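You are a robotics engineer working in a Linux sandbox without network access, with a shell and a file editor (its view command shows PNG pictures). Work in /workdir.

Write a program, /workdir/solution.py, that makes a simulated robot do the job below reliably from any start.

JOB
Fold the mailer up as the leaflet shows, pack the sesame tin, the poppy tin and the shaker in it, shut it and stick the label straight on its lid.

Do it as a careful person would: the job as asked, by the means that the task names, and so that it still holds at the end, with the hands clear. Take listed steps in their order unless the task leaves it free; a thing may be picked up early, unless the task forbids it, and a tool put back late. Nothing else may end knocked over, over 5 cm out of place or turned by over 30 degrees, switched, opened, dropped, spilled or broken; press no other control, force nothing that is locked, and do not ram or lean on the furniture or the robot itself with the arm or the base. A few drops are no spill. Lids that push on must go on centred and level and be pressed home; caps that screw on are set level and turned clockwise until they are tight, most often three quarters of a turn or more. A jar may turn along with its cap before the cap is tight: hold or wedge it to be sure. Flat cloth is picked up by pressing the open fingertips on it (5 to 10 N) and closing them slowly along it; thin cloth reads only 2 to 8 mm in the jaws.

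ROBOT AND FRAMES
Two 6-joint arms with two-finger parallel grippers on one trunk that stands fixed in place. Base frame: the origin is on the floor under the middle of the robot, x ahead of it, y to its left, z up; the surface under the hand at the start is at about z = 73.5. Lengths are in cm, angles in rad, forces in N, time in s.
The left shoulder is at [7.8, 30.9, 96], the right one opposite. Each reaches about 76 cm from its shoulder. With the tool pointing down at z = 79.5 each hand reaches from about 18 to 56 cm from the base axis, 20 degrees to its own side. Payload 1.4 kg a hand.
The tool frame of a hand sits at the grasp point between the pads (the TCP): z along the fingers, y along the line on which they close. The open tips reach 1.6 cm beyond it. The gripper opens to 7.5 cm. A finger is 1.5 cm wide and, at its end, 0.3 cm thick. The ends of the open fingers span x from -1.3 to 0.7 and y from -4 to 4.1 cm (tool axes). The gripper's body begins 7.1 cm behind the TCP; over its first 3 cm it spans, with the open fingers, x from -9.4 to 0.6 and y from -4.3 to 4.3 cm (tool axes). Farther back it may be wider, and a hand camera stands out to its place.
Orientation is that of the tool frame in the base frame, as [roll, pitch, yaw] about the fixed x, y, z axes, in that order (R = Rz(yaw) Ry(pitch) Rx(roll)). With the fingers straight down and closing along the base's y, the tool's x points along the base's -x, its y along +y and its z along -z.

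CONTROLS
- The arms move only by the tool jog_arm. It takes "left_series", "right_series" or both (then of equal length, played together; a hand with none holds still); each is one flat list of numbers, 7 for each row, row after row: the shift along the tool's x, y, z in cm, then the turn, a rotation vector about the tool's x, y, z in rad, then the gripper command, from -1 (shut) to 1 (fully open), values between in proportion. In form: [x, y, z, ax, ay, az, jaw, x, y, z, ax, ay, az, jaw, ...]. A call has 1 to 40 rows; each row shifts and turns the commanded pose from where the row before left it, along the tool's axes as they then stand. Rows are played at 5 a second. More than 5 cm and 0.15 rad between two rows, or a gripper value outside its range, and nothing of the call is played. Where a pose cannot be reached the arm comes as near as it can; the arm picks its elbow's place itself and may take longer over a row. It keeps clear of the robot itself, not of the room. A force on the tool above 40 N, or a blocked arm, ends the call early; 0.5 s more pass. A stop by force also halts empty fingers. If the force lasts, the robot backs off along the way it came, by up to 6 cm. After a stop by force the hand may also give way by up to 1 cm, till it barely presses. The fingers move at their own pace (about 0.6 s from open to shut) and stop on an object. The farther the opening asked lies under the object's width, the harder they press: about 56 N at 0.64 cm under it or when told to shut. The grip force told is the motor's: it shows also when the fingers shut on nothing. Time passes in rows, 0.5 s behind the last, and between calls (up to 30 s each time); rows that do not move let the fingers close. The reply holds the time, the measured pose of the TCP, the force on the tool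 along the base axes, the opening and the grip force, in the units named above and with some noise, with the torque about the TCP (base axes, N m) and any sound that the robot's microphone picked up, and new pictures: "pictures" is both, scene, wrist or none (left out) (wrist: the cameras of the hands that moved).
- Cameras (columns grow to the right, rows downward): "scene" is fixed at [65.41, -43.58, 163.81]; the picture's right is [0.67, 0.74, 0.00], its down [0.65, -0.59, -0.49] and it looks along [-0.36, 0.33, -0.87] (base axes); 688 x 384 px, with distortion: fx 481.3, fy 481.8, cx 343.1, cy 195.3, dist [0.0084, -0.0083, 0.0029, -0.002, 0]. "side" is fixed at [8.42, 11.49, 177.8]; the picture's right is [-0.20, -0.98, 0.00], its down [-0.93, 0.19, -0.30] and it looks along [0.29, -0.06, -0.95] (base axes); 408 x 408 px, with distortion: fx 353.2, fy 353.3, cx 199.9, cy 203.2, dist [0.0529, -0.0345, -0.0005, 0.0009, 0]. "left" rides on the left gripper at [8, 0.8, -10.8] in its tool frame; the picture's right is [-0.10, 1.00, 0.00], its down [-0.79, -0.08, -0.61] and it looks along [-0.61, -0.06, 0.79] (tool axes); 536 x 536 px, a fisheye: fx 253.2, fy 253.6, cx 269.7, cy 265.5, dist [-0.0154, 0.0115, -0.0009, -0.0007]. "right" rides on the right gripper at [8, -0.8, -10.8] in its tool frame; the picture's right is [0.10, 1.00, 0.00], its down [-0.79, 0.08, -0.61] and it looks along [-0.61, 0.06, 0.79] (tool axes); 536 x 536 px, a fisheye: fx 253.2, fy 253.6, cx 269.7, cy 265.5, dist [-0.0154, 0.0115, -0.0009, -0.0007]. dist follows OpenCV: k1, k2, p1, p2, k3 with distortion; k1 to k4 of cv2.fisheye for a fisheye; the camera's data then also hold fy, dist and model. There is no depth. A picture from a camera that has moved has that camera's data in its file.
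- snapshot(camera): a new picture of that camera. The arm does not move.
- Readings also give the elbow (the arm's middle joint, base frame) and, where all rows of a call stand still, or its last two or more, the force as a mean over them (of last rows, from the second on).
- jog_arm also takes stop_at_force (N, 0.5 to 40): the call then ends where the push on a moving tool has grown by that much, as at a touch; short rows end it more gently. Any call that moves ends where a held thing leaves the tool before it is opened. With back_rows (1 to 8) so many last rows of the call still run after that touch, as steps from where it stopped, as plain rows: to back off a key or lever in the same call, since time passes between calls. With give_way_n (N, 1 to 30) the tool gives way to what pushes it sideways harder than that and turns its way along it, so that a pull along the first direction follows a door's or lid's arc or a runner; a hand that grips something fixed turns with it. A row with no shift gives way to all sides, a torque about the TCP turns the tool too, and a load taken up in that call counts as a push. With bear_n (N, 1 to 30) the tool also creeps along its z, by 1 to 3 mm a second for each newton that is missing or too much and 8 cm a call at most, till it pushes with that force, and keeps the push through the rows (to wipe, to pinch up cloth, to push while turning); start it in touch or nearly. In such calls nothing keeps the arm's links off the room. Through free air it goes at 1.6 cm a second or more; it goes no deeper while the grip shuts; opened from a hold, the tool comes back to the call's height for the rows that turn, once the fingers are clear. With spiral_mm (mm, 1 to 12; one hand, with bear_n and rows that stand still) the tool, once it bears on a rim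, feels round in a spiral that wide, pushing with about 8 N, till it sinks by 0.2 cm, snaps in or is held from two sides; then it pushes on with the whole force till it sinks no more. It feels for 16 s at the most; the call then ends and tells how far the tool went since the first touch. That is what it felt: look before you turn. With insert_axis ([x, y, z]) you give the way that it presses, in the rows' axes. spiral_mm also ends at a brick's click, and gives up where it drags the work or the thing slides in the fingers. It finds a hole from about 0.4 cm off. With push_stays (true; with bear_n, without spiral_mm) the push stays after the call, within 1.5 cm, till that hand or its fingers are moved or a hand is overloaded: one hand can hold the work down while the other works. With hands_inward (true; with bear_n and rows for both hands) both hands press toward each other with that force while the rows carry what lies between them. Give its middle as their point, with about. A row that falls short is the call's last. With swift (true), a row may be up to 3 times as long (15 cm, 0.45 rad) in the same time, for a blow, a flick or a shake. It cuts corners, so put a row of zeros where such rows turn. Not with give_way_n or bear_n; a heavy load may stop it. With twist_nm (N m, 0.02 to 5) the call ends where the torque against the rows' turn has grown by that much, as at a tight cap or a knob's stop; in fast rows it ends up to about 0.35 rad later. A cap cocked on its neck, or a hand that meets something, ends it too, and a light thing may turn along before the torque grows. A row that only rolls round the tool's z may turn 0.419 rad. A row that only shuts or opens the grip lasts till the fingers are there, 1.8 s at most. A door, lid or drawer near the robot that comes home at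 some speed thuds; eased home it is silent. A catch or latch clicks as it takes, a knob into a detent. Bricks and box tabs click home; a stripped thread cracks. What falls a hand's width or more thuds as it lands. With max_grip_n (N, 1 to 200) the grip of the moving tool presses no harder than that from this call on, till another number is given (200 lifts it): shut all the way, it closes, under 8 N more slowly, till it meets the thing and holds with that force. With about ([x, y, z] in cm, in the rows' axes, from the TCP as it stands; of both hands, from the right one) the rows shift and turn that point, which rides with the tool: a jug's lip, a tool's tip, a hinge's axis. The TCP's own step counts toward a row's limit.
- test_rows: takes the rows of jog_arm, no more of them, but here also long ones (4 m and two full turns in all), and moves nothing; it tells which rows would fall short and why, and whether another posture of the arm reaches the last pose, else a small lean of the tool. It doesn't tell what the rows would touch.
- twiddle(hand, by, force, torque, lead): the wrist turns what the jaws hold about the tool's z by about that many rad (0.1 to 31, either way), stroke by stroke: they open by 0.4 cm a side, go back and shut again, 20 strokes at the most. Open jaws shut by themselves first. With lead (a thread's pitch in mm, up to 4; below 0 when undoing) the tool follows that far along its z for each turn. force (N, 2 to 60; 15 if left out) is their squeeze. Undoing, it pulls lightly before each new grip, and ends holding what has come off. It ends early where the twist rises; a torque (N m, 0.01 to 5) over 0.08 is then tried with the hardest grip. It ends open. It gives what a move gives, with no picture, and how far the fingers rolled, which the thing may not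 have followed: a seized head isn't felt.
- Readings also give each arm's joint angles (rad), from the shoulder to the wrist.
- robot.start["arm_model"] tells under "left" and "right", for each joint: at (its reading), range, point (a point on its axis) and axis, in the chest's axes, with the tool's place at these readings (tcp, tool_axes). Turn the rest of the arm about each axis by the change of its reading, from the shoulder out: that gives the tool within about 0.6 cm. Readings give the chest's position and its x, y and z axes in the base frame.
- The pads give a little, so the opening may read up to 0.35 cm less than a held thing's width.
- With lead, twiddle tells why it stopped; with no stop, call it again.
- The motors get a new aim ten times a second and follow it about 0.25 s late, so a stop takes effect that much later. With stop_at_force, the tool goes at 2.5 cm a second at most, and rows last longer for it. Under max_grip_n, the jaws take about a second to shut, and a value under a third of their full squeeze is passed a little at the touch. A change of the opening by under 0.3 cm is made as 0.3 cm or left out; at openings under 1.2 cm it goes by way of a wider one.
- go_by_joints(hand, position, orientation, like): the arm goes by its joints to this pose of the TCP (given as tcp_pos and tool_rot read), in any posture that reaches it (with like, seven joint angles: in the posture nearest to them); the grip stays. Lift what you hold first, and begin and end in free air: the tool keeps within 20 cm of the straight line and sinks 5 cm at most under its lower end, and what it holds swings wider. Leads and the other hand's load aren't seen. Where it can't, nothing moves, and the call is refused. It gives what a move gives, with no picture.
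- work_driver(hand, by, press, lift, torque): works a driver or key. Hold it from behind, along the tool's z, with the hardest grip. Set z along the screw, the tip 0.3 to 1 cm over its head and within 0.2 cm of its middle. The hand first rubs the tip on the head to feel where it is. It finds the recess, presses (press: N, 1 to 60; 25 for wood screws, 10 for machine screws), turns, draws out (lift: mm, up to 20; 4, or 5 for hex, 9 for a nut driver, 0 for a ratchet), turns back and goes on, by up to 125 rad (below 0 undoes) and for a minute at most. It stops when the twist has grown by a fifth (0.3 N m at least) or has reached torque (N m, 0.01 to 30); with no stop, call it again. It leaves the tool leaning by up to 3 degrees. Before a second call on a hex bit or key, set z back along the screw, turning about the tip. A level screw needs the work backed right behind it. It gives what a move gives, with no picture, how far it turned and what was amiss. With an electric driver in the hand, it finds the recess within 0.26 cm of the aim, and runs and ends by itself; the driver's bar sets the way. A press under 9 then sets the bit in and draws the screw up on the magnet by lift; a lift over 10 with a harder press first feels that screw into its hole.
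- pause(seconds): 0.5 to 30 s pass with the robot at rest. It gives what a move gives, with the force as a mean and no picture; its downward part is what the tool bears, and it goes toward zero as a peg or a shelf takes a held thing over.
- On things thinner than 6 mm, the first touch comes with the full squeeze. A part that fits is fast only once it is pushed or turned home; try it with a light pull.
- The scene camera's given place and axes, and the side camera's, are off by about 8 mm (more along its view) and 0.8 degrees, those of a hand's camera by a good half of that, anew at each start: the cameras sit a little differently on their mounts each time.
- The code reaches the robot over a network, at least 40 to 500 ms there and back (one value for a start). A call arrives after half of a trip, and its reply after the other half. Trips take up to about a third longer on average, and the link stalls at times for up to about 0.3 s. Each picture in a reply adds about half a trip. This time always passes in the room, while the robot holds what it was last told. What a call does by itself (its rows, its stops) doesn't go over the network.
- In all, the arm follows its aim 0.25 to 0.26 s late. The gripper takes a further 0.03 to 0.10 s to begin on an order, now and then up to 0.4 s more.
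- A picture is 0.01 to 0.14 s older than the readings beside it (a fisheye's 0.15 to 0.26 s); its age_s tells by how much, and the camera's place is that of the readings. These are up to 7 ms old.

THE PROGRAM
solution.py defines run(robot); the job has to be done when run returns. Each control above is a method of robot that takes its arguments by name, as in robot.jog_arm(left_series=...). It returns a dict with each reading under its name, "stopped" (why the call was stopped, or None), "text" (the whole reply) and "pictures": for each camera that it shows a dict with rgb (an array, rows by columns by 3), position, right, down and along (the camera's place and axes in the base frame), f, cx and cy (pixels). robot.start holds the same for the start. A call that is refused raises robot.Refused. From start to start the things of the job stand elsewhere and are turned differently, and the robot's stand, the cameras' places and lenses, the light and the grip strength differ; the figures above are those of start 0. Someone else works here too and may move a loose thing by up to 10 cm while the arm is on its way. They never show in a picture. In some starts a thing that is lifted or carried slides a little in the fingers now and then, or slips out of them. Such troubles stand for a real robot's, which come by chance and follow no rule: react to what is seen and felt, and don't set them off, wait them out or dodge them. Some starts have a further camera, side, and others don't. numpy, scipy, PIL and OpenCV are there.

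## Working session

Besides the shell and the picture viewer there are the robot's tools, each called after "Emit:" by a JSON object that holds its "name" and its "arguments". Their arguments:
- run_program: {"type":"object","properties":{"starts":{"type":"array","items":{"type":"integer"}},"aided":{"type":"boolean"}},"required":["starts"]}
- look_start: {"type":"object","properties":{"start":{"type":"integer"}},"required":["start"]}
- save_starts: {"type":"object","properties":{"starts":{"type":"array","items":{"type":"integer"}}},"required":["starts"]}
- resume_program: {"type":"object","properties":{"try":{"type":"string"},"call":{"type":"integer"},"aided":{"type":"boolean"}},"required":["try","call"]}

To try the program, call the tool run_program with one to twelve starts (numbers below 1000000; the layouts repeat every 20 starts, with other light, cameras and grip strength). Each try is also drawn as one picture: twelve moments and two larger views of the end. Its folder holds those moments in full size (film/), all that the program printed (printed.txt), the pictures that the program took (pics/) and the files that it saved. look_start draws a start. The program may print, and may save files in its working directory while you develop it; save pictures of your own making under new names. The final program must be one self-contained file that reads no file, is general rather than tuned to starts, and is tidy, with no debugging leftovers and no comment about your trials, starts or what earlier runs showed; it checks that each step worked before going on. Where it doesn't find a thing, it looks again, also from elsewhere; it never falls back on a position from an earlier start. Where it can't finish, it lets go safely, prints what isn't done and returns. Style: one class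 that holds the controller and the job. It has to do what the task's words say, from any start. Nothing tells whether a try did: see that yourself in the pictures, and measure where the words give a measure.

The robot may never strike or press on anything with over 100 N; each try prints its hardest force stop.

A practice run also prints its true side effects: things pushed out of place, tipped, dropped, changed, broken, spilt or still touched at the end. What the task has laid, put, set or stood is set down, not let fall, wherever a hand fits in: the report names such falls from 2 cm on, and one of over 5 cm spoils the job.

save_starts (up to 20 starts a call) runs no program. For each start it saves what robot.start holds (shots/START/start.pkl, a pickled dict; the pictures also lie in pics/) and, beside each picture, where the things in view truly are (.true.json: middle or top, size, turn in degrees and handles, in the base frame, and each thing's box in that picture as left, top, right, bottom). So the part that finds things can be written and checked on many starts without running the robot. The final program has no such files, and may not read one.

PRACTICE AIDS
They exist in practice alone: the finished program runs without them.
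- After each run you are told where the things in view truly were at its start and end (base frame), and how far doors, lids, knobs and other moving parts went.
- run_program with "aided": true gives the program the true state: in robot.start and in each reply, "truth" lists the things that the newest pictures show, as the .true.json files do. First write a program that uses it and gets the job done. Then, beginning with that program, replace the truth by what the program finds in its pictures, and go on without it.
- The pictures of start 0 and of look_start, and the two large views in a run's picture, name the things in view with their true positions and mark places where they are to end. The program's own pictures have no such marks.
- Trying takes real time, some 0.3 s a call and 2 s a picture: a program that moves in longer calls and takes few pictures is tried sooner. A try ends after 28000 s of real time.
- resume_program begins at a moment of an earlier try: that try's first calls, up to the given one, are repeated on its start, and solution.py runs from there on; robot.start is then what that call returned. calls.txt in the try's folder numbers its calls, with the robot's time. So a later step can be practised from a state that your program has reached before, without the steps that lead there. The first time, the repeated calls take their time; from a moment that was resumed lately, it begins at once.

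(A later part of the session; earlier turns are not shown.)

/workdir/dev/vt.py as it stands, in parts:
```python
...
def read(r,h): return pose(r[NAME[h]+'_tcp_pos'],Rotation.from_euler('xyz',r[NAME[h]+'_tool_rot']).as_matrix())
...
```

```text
truly, at the start (base frame, cm): mailer middle [31.3, -11.3, 73.6], turned -85.0 degrees; sesame tin middle [52.9, 13.5, 74.7], turned 140.0 degrees; mailer inside top [31.7, -11.2, 73.8], turned -85.0 degrees; poppy tin middle [29.3, 16.6, 74.7], turned -83.0 degrees; shaker middle [42.8, 26.6, 75.2], turned -108.0 degrees; label middle [41.1, -33.5, 81.0], turned -127.0 degrees; mailer left inner wall middle [29.6, 8.8, 73.6], turned to 0.0 degrees (shut 90.0, open 0.0); mailer right outer wall middle [32.4, -25.0, 73.6], turned to 0.0 degrees (shut 90.0, open 0.0); mailer left wall top middle [29.9, 5.7, 73.6], turned to 0.0 degrees (shut 90.0, open 0.0); mailer right back ear middle [40.7, -23.5, 73.6], turned to 0.0 degrees (shut 90.0, open 0.0); mailer right wall top middle [32.7, -28.2, 73.6], turned to 0.0 degrees (shut 90.0, open 0.0); mailer left outer wall middle [30.1, 2.5, 73.6], turned to 0.0 degrees (shut 90.0, open 0.0); mailer back wall middle [39.8, -10.5, 73.6], turned to -0.0 degrees (shut 90.0, open 0.0); mailer right front ear middle [24.0, -24.9, 73.6], turned to -0.0 degrees (shut 90.0, open 0.0); mailer right inner wall middle [33.0, -31.3, 73.6], turned to 0.0 degrees (shut 90.0, open 0.0); mailer left back ear middle [38.6, 2.4, 73.6], turned to 0.0 degrees (shut 90.0, open 0.0)
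truly, at the end (base frame, cm): mailer middle [44.6, 5.0, 73.6], turned -63.0 degrees; sesame tin middle [48.4, 0.3, 75.0], turned 97.0 degrees; mailer inside top [45.0, 5.2, 73.8], turned -63.0 degrees; poppy tin middle [45.4, 6.3, 75.0], turned -137.0 degrees; label middle [45.7, 3.2, 79.4], turned -64.0 degrees; mailer left wall top middle [39.9, 14.4, 79.5], turned to 84.3 degrees (shut 90.0, open 0.0); mailer left back ear middle [42.7, 15.8, 76.4], turned to 89.5 degrees (shut 90.0, open 0.0); mailer left outer wall middle [39.7, 14.7, 76.6], turned to 89.6 degrees (shut 90.0, open 0.0); mailer right front ear middle [46.5, -5.8, 76.4], turned to 89.8 degrees (shut 90.0, open 0.0); mailer left inner wall middle [40.1, 14.1, 76.7], turned to 95.0 degrees (shut 90.0, open 0.0); mailer right wall top middle [49.4, -4.4, 79.5], turned to 84.3 degrees (shut 90.0, open 0.0); mailer left lid wing middle [40.5, 13.3, 77.1], turned to 101.3 degrees (shut 90.0, open 0.0); mailer left front ear middle [37.0, 13.0, 76.4], turned to 89.7 degrees (shut 90.0, open 0.0); mailer right outer wall middle [49.5, -4.7, 76.6], turned to 89.6 degrees (shut 90.0, open 0.0); mailer right inner wall middle [49.2, -4.0, 76.7], turned to 95.0 degrees (shut 90.0, open 0.0); mailer front wall middle [39.6, 2.5, 76.5], turned to 89.4 degrees (shut 90.0, open 0.0)
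truly, parts that move: mailer left inner wall turns from 90 (shut) to 0 (open) degrees: 0 at the start, 0 to 111.9 on the way, 95 at the end; mailer right outer wall turns from 90 (shut) to 0 (open) degrees: 0 at the start, 0 to 90.4 on the way, 89.6 at the end; mailer left wall top turns from 90 (shut) to 0 (open) degrees: 0 at the start, 0 to 86.6 on the way, 84.3 at the end; mailer right back ear turns from 90 (shut) to 0 (open) degrees: 0 at the start, 0 to 91.4 on the way, 89.5 at the end; mailer right wall top turns from 90 (shut) to 0 (open) degrees: 0 at the start, 0 to 84.6 on the way, 84.3 at the end; mailer left outer wall turns from 90 (shut) to 0 (open) degrees: 0 at the start, 0 to 90.4 on the way, 89.6 at the end; mailer back wall turns from 90 (shut) to 0 (open) degrees: -0 at the start, -0 to 92.4 on the way, 91.1 at the end; mailer right front ear turns from 90 (shut) to 0 (open) degrees: -0 at the start, -57.2 to 172.1 on the way, 89.8 at the end
While trying to crease the lid: stopped in row 3 (right hand): the arm was blocked; the commanded pose is now the measured one

start 1019: the program ran to its end; ended at 925 s after 167 calls; force stops 0; side effects: none; picture: runs/097_start1019/film.png
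truly, at the start (base frame, cm): mailer middle [37.5, 8.9, 73.6], turned -76.0 degrees; sesame tin middle [49.0, 44.3, 74.7], turned 37.0 degrees; mailer inside top [37.9, 9.0, 73.8], turned -76.0 degrees; poppy tin middle [44.7, 33.3, 74.7], turned 7.0 degrees; shaker middle [63.6, 32.8, 75.2], turned 37.0 degrees; label middle [52.0, -17.6, 81.0], turned -80.0 degrees; mailer left inner wall middle [32.6, 28.5, 73.6], turned to 0.0 degrees (shut 90.0, open 0.0); mailer left wall top middle [33.4, 25.4, 73.6], turned to 0.0 degrees (shut 90.0, open 0.0); mailer left outer wall middle [34.2, 22.2, 73.6], turned to 0.0 degrees (shut 90.0, open 0.0); mailer left back ear middle [42.5, 23.5, 73.6], turned to 0.0 degrees (shut 90.0, open 0.0); mailer left front ear middle [26.2, 19.4, 73.6], turned to -0.0 degrees (shut 90.0, open 0.0); mailer left lid wing middle [51.1, 24.5, 73.6], turned to 0.0 degrees (shut 90.0, open 0.0); mailer back wall middle [45.8, 11.0, 73.6], turned to -0.0 degrees (shut 90.0, open 0.0); mailer front wall middle [29.2, 6.8, 73.6], turned to 0.0 degrees (shut 90.0, open 0.0); mailer lid middle [54.0, 13.0, 73.6], turned to -0.0 degrees (shut 90.0, open 0.0); mailer right inner wall middle [42.4, -10.7, 73.6], turned to 0.0 degrees (shut 90.0, open 0.0)
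truly, at the end (base frame, cm): mailer middle [44.4, 7.3, 73.6], turned -63.0 degrees; sesame tin middle [48.3, 2.8, 75.0], turned -45.0 degrees; mailer inside top [44.8, 7.5, 73.8], turned -63.0 degrees; poppy tin middle [45.5, 8.1, 75.0], turned -60.0 degrees; shaker middle [42.2, 12.9, 75.5], turned -28.0 degrees; label middle [45.8, 5.4, 79.4], turned -62.0 degrees; mailer left wall top middle [39.6, 16.6, 79.5], turned to 89.0 degrees (shut 90.0, open 0.0); mailer left back ear middle [42.3, 18.1, 76.4], turned to 89.5 degrees (shut 90.0, open 0.0); mailer left outer wall middle [39.4, 16.9, 76.6], turned to 89.5 degrees (shut 90.0, open 0.0); mailer right front ear middle [46.5, -3.5, 76.4], turned to 89.8 degrees (shut 90.0, open 0.0); mailer right wall top middle [49.3, -2.0, 79.5], turned to 83.4 degrees (shut 90.0, open 0.0); mailer left inner wall middle [39.8, 16.3, 76.6], turned to 90.3 degrees (shut 90.0, open 0.0); mailer left lid wing middle [40.2, 15.5, 77.1], turned to 103.2 degrees (shut 90.0, open 0.0); mailer left front ear middle [36.8, 15.2, 76.4], turned to 89.7 degrees (shut 90.0, open 0.0); mailer right outer wall middle [49.5, -2.3, 76.6], turned to 89.6 degrees (shut 90.0, open 0.0); mailer right lid wing middle [48.8, -1.1, 77.1], turned to 96.6 degrees (shut 90.0, open 0.0)
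truly, parts that move: mailer left inner wall turns from 90 (shut) to 0 (open) degrees: 0 at the start, 0 to 107.5 on the way, 90.3 at the end; mailer left wall top turns from 90 (shut) to 0 (open) degrees: 0 at the start, 0 to 91.3 on the way, 89 at the end; mailer left outer wall turns from 90 (shut) to 0 (open) degrees: 0 at the start, -1.2 to 90.3 on the way, 89.5 at the end; mailer left back ear turns from 90 (shut) to 0 (open) degrees: 0 at the start, 0 to 92.5 on the way, 89.5 at the end; mailer left front ear turns from 90 (shut) to 0 (open) degrees: -0 at the start, -46.1 to 172.1 on the way, 89.7 at the end; mailer left lid wing turns from 90 (shut) to 0 (open) degrees: 0 at the start, 0 to 172 on the way, 103.2 at the end; mailer back wall turns from 90 (shut) to 0 (open) degrees: -0 at the start, -0 to 91.3 on the way, 91.1 at the end; mailer front wall turns from 90 (shut) to 0 (open) degrees: 0 at the start, 0 to 153.9 on the way, 89.3 at the end

start 1040: the program ran to its end; ended at 865 s after 173 calls; force stops 0; side effects: none; picture: runs/097_start1040/film.png
truly, at the start (base frame, cm): mailer middle [27.8, -11.0, 73.6], turned -102.0 degrees; sesame tin middle [54.9, 8.4, 74.7], turned 28.0 degrees; mailer inside top [28.2, -11.1, 73.8], turned -102.0 degrees; poppy tin middle [47.6, 31.8, 74.7], turned 169.0 degrees; shaker middle [45.6, 5.2, 75.2], turned -57.0 degrees; label middle [36.1, -40.3, 81.0], turned -63.0 degrees; mailer right back ear middle [33.4, -25.5, 73.6], turned to 0.0 degrees (shut 90.0, open 0.0); mailer right outer wall middle [25.0, -24.5, 73.6], turned to 0.0 degrees (shut 90.0, open 0.0); mailer back wall middle [36.2, -12.8, 73.6], turned to -0.0 degrees (shut 90.0, open 0.0); mailer right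 lid wing middle [42.1, -26.1, 73.6], turned to 0.0 degrees (shut 90.0, open 0.0); mailer right wall top middle [24.3, -27.7, 73.6], turned to 0.0 degrees (shut 90.0, open 0.0); label feeder middle [39.5, -38.6, 77.2], turned -63.0 degrees; mailer lid middle [44.4, -14.5, 73.6], turned to -0.0 degrees (shut 90.0, open 0.0); mailer right inner wall middle [23.7, -30.8, 73.6], turned to 0.0 degrees (shut 90.0, open 0.0); mailer right front ear middle [16.9, -22.0, 73.6], turned to -0.0 degrees (shut 90.0, open 0.0); mailer front wall middle [19.5, -9.3, 73.6], turned to 0.0 degrees (shut 90.0, open 0.0)
truly, at the end (base frame, cm): mailer middle [44.4, 5.5, 73.6], turned -62.0 degrees; sesame tin middle [48.1, 0.6, 75.0], turned -10.0 degrees; mailer inside top [44.8, 5.7, 73.8], turned -62.0 degrees; poppy tin middle [45.1, 6.2, 75.0], turned 105.0 degrees; shaker middle [41.9, 10.9, 75.5], turned -89.0 degrees; label middle [45.2, 3.6, 79.4], turned -62.0 degrees; mailer left wall top middle [39.5, 14.8, 79.5], turned to 87.1 degrees (shut 90.0, open 0.0); mailer left back ear middle [42.3, 16.2, 76.4], turned to 89.5 degrees (shut 90.0, open 0.0); mailer right front ear middle [46.5, -5.3, 76.4], turned to 89.7 degrees (shut 90.0, open 0.0); mailer left outer wall middle [39.4, 15.1, 76.6], turned to 89.5 degrees (shut 90.0, open 0.0); mailer right wall top middle [49.3, -3.8, 79.5], turned to 86.3 degrees (shut 90.0, open 0.0); mailer left inner wall middle [39.7, 14.4, 76.6], turned to 92.2 degrees (shut 90.0, open 0.0); mailer left lid wing middle [40.2, 13.7, 77.1], turned to 103.2 degrees (shut 90.0, open 0.0); mailer left front ear middle [36.7, 13.3, 76.4], turned to 89.7 degrees (shut 90.0, open 0.0); mailer right outer wall middle [49.5, -4.1, 76.6], turned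 to 89.5 degrees (shut 90.0, open 0.0); mailer right lid wing middle [48.8, -2.8, 77.1], turned to 100.2 degrees (shut 90.0, open 0.0)
truly, parts that move: mailer right back ear turns from 90 (shut) to 0 (open) degrees: 0 at the start, 0 to 91.2 on the way, 89.5 at the end; mailer right outer wall turns from 90 (shut) to 0 (open) degrees: 0 at the start, 0 to 90.2 on the way, 89.5 at the end; mailer back wall turns from 90 (shut) to 0 (open) degrees: -0 at the start, -0 to 92.4 on the way, 91 at the end; mailer right lid wing turns from 90 (shut) to 0 (open) degrees: 0 at the start, 0 to 172 on the way, 100.2 at the end; mailer right wall top turns from 90 (shut) to 0 (open) degrees: 0 at the start, 0 to 87.4 on the way, 86.3 at the end; mailer lid turns from 90 (shut) to 0 (open) degrees: -0 at the start, -0.7 to 91.4 on the way, 91.4 at the end; mailer right inner wall turns from 90 (shut) to 0 (open) degrees: 0 at the start, 0 to 110.3 on the way, 93 at the end; mailer right front ear turns from 90 (shut) to 0 (open) degrees: -0 at the start, -43.6 to 172.1 on the way, 89.7 at the end
While trying to crease the lid: a wing didn't fold

start 1041: the program ran to its end; ended at 863 s after 167 calls; force stops 0; side effects: none; picture: runs/097_start1041/film.png
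truly, at the start (base frame, cm): mailer middle [25.5, 11.1, 73.6], turned -90.0 degrees; sesame tin middle [57.1, 25.4, 74.7], turned -97.0 degrees; mailer inside top [25.9, 11.1, 73.8], turned -90.0 degrees; poppy tin middle [54.5, 40.0, 74.7], turned 159.0 degrees; shaker middle [35.9, 33.9, 75.2], turned 44.0 degrees; label middle [40.8, -25.1, 81.0], turned -64.0 degrees; mailer right outer wall middle [25.5, -2.7, 73.6], turned to 0.0 degrees (shut 90.0, open 0.0); mailer right wall top middle [25.6, -5.9, 73.6], turned to 0.0 degrees (shut 90.0, open 0.0); mailer right back ear middle [34.0, -1.9, 73.6], turned to 0.0 degrees (shut 90.0, open 0.0); mailer left inner wall middle [25.4, 31.2, 73.6], turned to 0.0 degrees (shut 90.0, open 0.0); mailer right inner wall middle [25.6, -9.1, 73.6], turned to 0.0 degrees (shut 90.0, open 0.0); mailer left wall top middle [25.4, 28.0, 73.6], turned to 0.0 degrees (shut 90.0, open 0.0); mailer right front ear middle [17.1, -2.0, 73.6], turned to -0.0 degrees (shut 90.0, open 0.0); mailer left outer wall middle [25.4, 24.8, 73.6], turned to 0.0 degrees (shut 90.0, open 0.0); mailer left back ear middle [33.8, 24.1, 73.6], turned to 0.0 degrees (shut 90.0, open 0.0); mailer back wall middle [34.0, 11.1, 73.6], turned to -0.0 degrees (shut 90.0, open 0.0)
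truly, at the end (base frame, cm): mailer middle [43.9, 5.2, 73.6], turned -63.0 degrees; sesame tin middle [47.5, 1.2, 75.0], turned -155.0 degrees; poppy tin middle [44.8, 7.0, 75.0], turned 88.0 degrees; shaker middle [41.6, 11.1, 75.5], turned -26.0 degrees; label middle [45.1, 3.2, 79.4], turned -63.0 degrees; mailer left wall top middle [39.2, 14.6, 79.5], turned to 84.9 degrees (shut 90.0, open 0.0); label feeder middle [44.2, -23.5, 77.2], turned -64.0 degrees; mailer left back ear middle [41.9, 16.0, 76.4], turned to 89.5 degrees (shut 90.0, open 0.0); mailer left outer wall middle [39.0, 14.8, 76.6], turned to 89.5 degrees (shut 90.0, open 0.0); mailer left inner wall middle [39.3, 14.2, 76.7], turned to 94.4 degrees (shut 90.0, open 0.0); mailer right front ear middle [45.9, -5.6, 76.4], turned to 89.6 degrees (shut 90.0, open 0.0); mailer left lid wing middle [39.8, 13.5, 77.1], turned to 101.3 degrees (shut 90.0, open 0.0); mailer right wall top middle [48.7, -4.2, 79.5], turned to 84.0 degrees (shut 90.0, open 0.0); mailer left front ear middle [36.3, 13.1, 76.4], turned to 89.8 degrees (shut 90.0, open 0.0); mailer right outer wall middle [48.8, -4.5, 76.6], turned to 89.6 degrees (shut 90.0, open 0.0); mailer right inner wall middle [48.5, -3.9, 76.7], turned to 95.2 degrees (shut 90.0, open 0.0)
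truly, parts that move: mailer right outer wall turns from 90 (shut) to 0 (open) degrees: 0 at the start, 0 to 89.9 on the way, 89.6 at the end; mailer right wall top turns from 90 (shut) to 0 (open) degrees: 0 at the start, 0 to 90.2 on the way, 84 at the end; mailer right back ear turns from 90 (shut) to 0 (open) degrees: 0 at the start, 0 to 91.4 on the way, 89.5 at the end; mailer left inner wall turns from 90 (shut) to 0 (open) degrees: 0 at the start, 0 to 109.1 on the way, 94.4 at the end; mailer right inner wall turns from 90 (shut) to 0 (open) degrees: 0 at the start, 0 to 108.9 on the way, 95.2 at the end; mailer left wall top turns from 90 (shut) to 0 (open) degrees: 0 at the start, 0 to 85.7 on the way, 84.9 at the end; mailer right front ear turns from 90 (shut) to 0 (open) degrees: -0 at the start, -53.4 to 172.1 on the way, 89.6 at the end; mailer left outer wall turns from 90 (shut) to 0 (open) degrees: 0 at the start, 0 to 90.1 on the way, 89.5 at the end

start 1043: the program ran to its end; ended at 842 s after 159 calls; force stops 0; side effects: none; picture: runs/097_start1043/film.png
truly, at the start (base frame, cm): mailer middle [28.7, -6.7, 73.6], turned -89.0 degrees; sesame tin middle [53.0, 17.8, 74.7], turned 170.0 degrees; mailer inside top [29.1, -6.7, 73.8], turned -89.0 degrees; poppy tin middle [34.6, 28.9, 74.7], turned 106.0 degrees; shaker middle [47.1, 31.3, 75.2], turned 161.0 degrees; label middle [49.4, -38.8, 81.0], turned -71.0 degrees; mailer back wall middle [37.3, -6.6, 73.6], turned to -0.0 degrees (shut 90.0, open 0.0); mailer right back ear middle [37.4, -19.5, 73.6], turned to 0.0 degrees (shut 90.0, open 0.0); mailer right outer wall middle [29.0, -20.5, 73.6], turned to 0.0 degrees (shut 90.0, open 0.0); mailer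 left inner wall middle [28.3, 13.4, 73.6], turned to 0.0 degrees (shut 90.0, open 0.0); mailer left wall top middle [28.4, 10.3, 73.6], turned to 0.0 degrees (shut 90.0, open 0.0); mailer left outer wall middle [28.4, 7.0, 73.6], turned to 0.0 degrees (shut 90.0, open 0.0); mailer right wall top middle [29.1, -23.7, 73.6], turned to 0.0 degrees (shut 90.0, open 0.0); mailer front wall middle [20.2, -6.9, 73.6], turned to -0.0 degrees (shut 90.0, open 0.0); mailer lid middle [45.6, -6.4, 73.6], turned to -0.0 degrees (shut 90.0, open 0.0); mailer right front ear middle [20.6, -19.9, 73.6], turned to -0.0 degrees (shut 90.0, open 0.0)
truly, at the end (base frame, cm): mailer middle [43.7, 5.3, 73.6], turned -63.0 degrees; sesame tin middle [47.8, 0.6, 75.0], turned 122.0 degrees; mailer inside top [44.1, 5.5, 73.8], turned -63.0 degrees; poppy tin middle [44.7, 6.4, 75.0], turned 45.0 degrees; label middle [44.8, 3.6, 79.4], turned -62.0 degrees; mailer left wall top middle [38.9, 14.6, 79.5], turned to 84.4 degrees (shut 90.0, open 0.0); mailer left back ear middle [41.6, 16.1, 76.4], turned to 89.5 degrees (shut 90.0, open 0.0); mailer right front ear middle [45.7, -5.5, 76.4], turned to 89.6 degrees (shut 90.0, open 0.0); mailer right wall top middle [48.5, -4.1, 79.5], turned to 82.6 degrees (shut 90.0, open 0.0); mailer left outer wall middle [38.7, 14.9, 76.6], turned to 89.6 degrees (shut 90.0, open 0.0); mailer left inner wall middle [39.1, 14.3, 76.7], turned to 94.8 degrees (shut 90.0, open 0.0); mailer left lid wing middle [39.5, 13.5, 77.1], turned to 103.2 degrees (shut 90.0, open 0.0); mailer right outer wall middle [48.7, -4.4, 76.6], turned to 89.6 degrees (shut 90.0, open 0.0); mailer left front ear middle [36.1, 13.2, 76.4], turned to 89.8 degrees (shut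 90.0, open 0.0); mailer right inner wall middle [48.3, -3.7, 76.7], turned to 96.6 degrees (shut 90.0, open 0.0); mailer right back ear middle [51.3, -2.6, 76.4], turned to 89.5 degrees (shut 90.0, open 0.0)
truly, parts that move: mailer back wall turns from 90 (shut) to 0 (open) degrees: -0 at the start, -0.1 to 92 on the way, 91.1 at the end; mailer right back ear turns from 90 (shut) to 0 (open) degrees: 0 at the start, 0 to 93.6 on the way, 89.5 at the end; mailer right outer wall turns from 90 (shut) to 0 (open) degrees: 0 at the start, 0 to 89.7 on the way, 89.6 at the end; mailer left inner wall turns from 90 (shut) to 0 (open) degrees: 0 at the start, 0 to 108.7 on the way, 94.8 at the end; mailer left wall top turns from 90 (shut) to 0 (open) degrees: 0 at the start, 0 to 85 on the way, 84.4 at the end; mailer left outer wall turns from 90 (shut) to 0 (open) degrees: 0 at the start, 0 to 90.1 on the way, 89.6 at the end; mailer right wall top turns from 90 (shut) to 0 (open) degrees: 0 at the start, 0 to 85.4 on the way, 82.6 at the end; mailer front wall turns from 90 (shut) to 0 (open) degrees: -0 at the start, -0 to 156.3 on the way, 89.3 at the end

start 1050: the program ran to its end; ended at 883 s after 178 calls; force stops 2, the hardest at 40 N; side effects: none; picture: runs/097_start1050/film.png
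truly, at the start (base frame, cm): mailer middle [35.1, -11.0, 73.6], turned -76.0 degrees; sesame tin middle [51.0, 29.3, 74.7], turned -170.0 degrees; mailer inside top [35.5, -10.9, 73.8], turned -76.0 degrees; poppy tin middle [57.1, 15.7, 74.7], turned 38.0 degrees; shaker middle [40.4, 22.3, 75.2], turned -137.0 degrees; label middle [35.4, -40.6, 81.0], turned -105.0 degrees; mailer left inner wall middle [30.2, 8.6, 73.6], turned to 0.0 degrees (shut 90.0, open 0.0); mailer left wall top middle [31.0, 5.5, 73.6], turned to 0.0 degrees (shut 90.0, open 0.0); mailer left outer wall middle [31.7, 2.4, 73.6], turned to 0.0 degrees (shut 90.0, open 0.0); mailer left back ear middle [40.1, 3.7, 73.6], turned to 0.0 degrees (shut 90.0, open 0.0); mailer left front ear middle [23.8, -0.4, 73.6], turned to -0.0 degrees (shut 90.0, open 0.0); mailer left lid wing middle [48.7, 4.7, 73.6], turned to 0.0 degrees (shut 90.0, open 0.0); mailer front wall middle [26.9, -13.1, 73.6], turned to 0.0 degrees (shut 90.0, open 0.0); mailer back wall middle [43.4, -8.9, 73.6], turned to -0.0 degrees (shut 90.0, open 0.0); mailer right front ear middle [30.1, -25.6, 73.6], turned to -0.0 degrees (shut 90.0, open 0.0); mailer lid middle [51.5, -6.8, 73.6], turned to -0.0 degrees (shut 90.0, open 0.0)
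truly, at the end (base frame, cm): mailer middle [44.2, 5.7, 73.6], turned -63.0 degrees; mailer inside top [44.5, 5.8, 73.8], turned -63.0 degrees; shaker middle [42.1, 10.8, 75.5], turned 175.0 degrees; label middle [44.9, 3.7, 79.4], turned -64.0 degrees; mailer left wall top middle [39.4, 15.0, 79.5], turned to 88.2 degrees (shut 90.0, open 0.0); mailer left back ear middle [42.2, 16.4, 76.4], turned to 89.5 degrees (shut 90.0, open 0.0); mailer right front ear middle [46.0, -5.2, 76.4], turned to 89.6 degrees (shut 90.0, open 0.0); mailer left outer wall middle [39.3, 15.3, 76.6], turned to 89.5 degrees (shut 90.0, open 0.0); mailer right wall top middle [48.9, -3.7, 79.5], turned to 81.7 degrees (shut 90.0, open 0.0); mailer left inner wall middle [39.6, 14.7, 76.6], turned to 91.1 degrees (shut 90.0, open 0.0); mailer left lid wing middle [40.1, 13.9, 77.1], turned to 103.2 degrees (shut 90.0, open 0.0); mailer left front ear middle [36.6, 13.6, 76.4], turned to 89.6 degrees (shut 90.0, open 0.0); mailer right outer wall middle [49.0, -4.0, 76.6], turned to 89.6 degrees (shut 90.0, open 0.0); mailer right inner wall middle [48.7, -3.4, 76.7], turned to 97.6 degrees (shut 90.0, open 0.0); mailer right lid wing middle [48.5, -2.7, 77.1], turned to 97.5 degrees (shut 90.0, open 0.0); mailer right back ear middle [51.7, -2.3, 76.4], turned to 89.5 degrees (shut 90.0, open 0.0)
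truly, parts that move: mailer left inner wall turns from 90 (shut) to 0 (open) degrees: 0 at the start, 0 to 108.9 on the way, 91.1 at the end; mailer left wall top turns from 90 (shut) to 0 (open) degrees: 0 at the start, 0 to 90.7 on the way, 88.2 at the end; mailer left outer wall turns from 90 (shut) to 0 (open) degrees: 0 at the start, -1.2 to 90.3 on the way, 89.5 at the end; mailer left back ear turns from 90 (shut) to 0 (open) degrees: 0 at the start, 0 to 92.2 on the way, 89.5 at the end; mailer left front ear turns from 90 (shut) to 0 (open) degrees: -0 at the start, -31.4 to 172.1 on the way, 89.6 at the end; mailer left lid wing turns from 90 (shut) to 0 (open) degrees: 0 at the start, 0 to 172 on the way, 103.2 at the end; mailer front wall turns from 90 (shut) to 0 (open) degrees: 0 at the start, 0 to 149.8 on the way, 89.4 at the end; mailer back wall turns from 90 (shut) to 0 (open) degrees: -0 at the start, -0 to 91.3 on the way, 91 at the end
While trying to set the poppy tin aside: the poppy tin slipped out of the hand
While trying to shut the lid: stopped in row 11 (right hand): the force on the tool passed its limit at 40 N (the readings are from after the stop); the commanded pose is now the measured one
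```

```bash
cd /workdir; cmp solution.py runs/097_start1050/solution.py && echo "solution.py = tested build"; for s in 1012 1017 1018 1043 1050; do echo -n "$s: "; ls runs/097_start$s/pics | grep left.png | sed 's/_left.png//' | tail -24 | tr '\n' ' '; echo; done; python - <<'P'
import cv2,numpy as np,glob
rows=[]
for s in (1012,1017,1018,1043,1050):
    fs=sorted(glob.glob(f'/workdir/runs/097_start{s}/pics/*_left.png'))
    ims=[]
    for f in [fs[i] for i in (-22,-19,-16,-1)]:
        c=cv2.imread(f)[90:370,0:360].copy();cv2.putText(c,f"{s} {f.split('/')[-1][:3]}",(100,16),0,.55,(0,255,255),2);ims.append(c)
    rows.append(np.hstack(ims))
cv2.imwrite('/tmp/packed.png',np.vstack(rows))
P
```

```text
solution.py = tested build
1012: 127 128 131 133 135 136 139 140 142 144 147 151 152 154 156 158 164 165 173 175 176 178 179 185 
1017: 115 117 118 121 123 125 126 129 131 133 134 137 138 140 142 145 151 152 160 162 163 165 166 172 
1018: 133 135 137 138 140 141 144 145 147 149 152 156 157 159 161 163 169 170 178 180 181 183 184 190 
1043: 116 118 119 122 124 126 127 130 132 134 135 138 139 141 143 146 152 153 161 163 164 166 167 173 
1050: 133 135 137 138 141 143 145 146 149 150 152 154 157 162 164 165 173 174 178 180 181 183 184 190 
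```

View /tmp/packed.png

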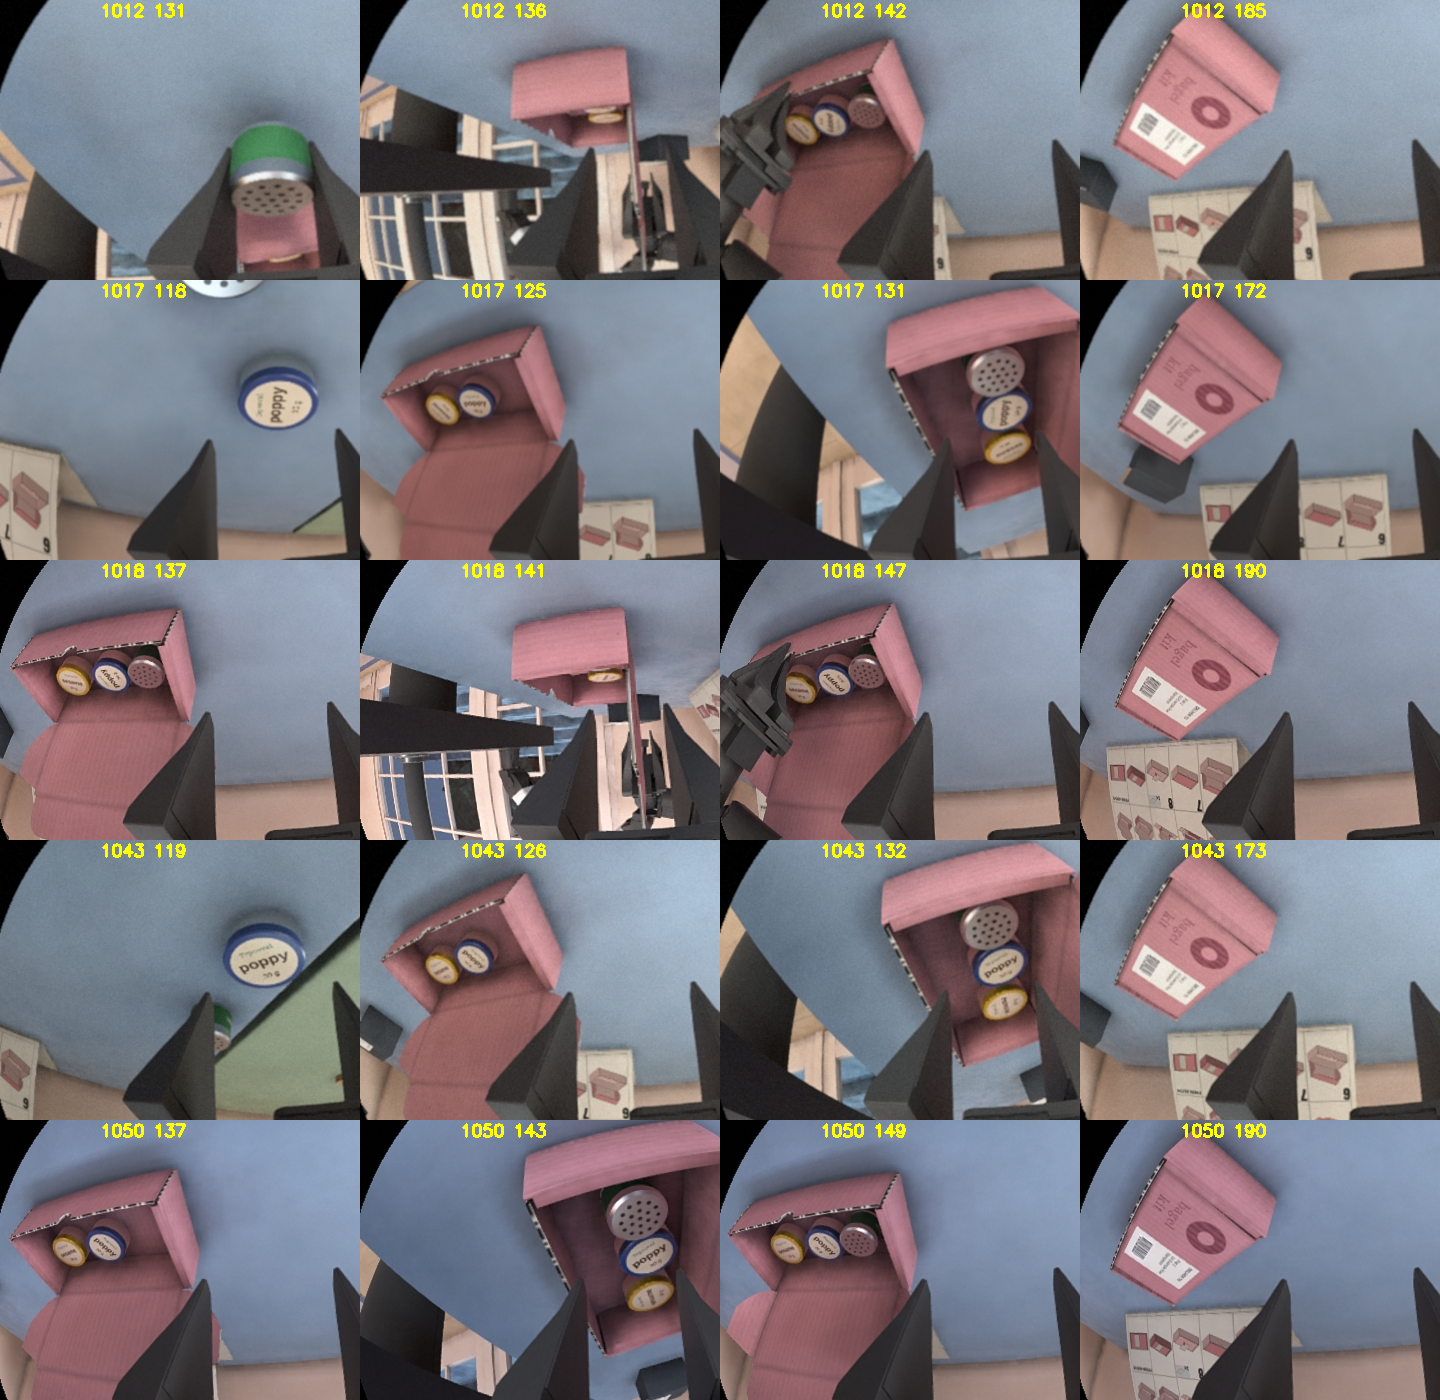

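```bash
cd /workdir && cmp solution.py dev/solution_097_final.py && echo same && python3 -c "import ast;ast.parse(open('solution.py').read());print('parses')" && wc -l solution.py && grep -nE "open\(|imwrite|np\.save|pickle" solution.py | head
```

```text
same
parses
2160 solution.py
```

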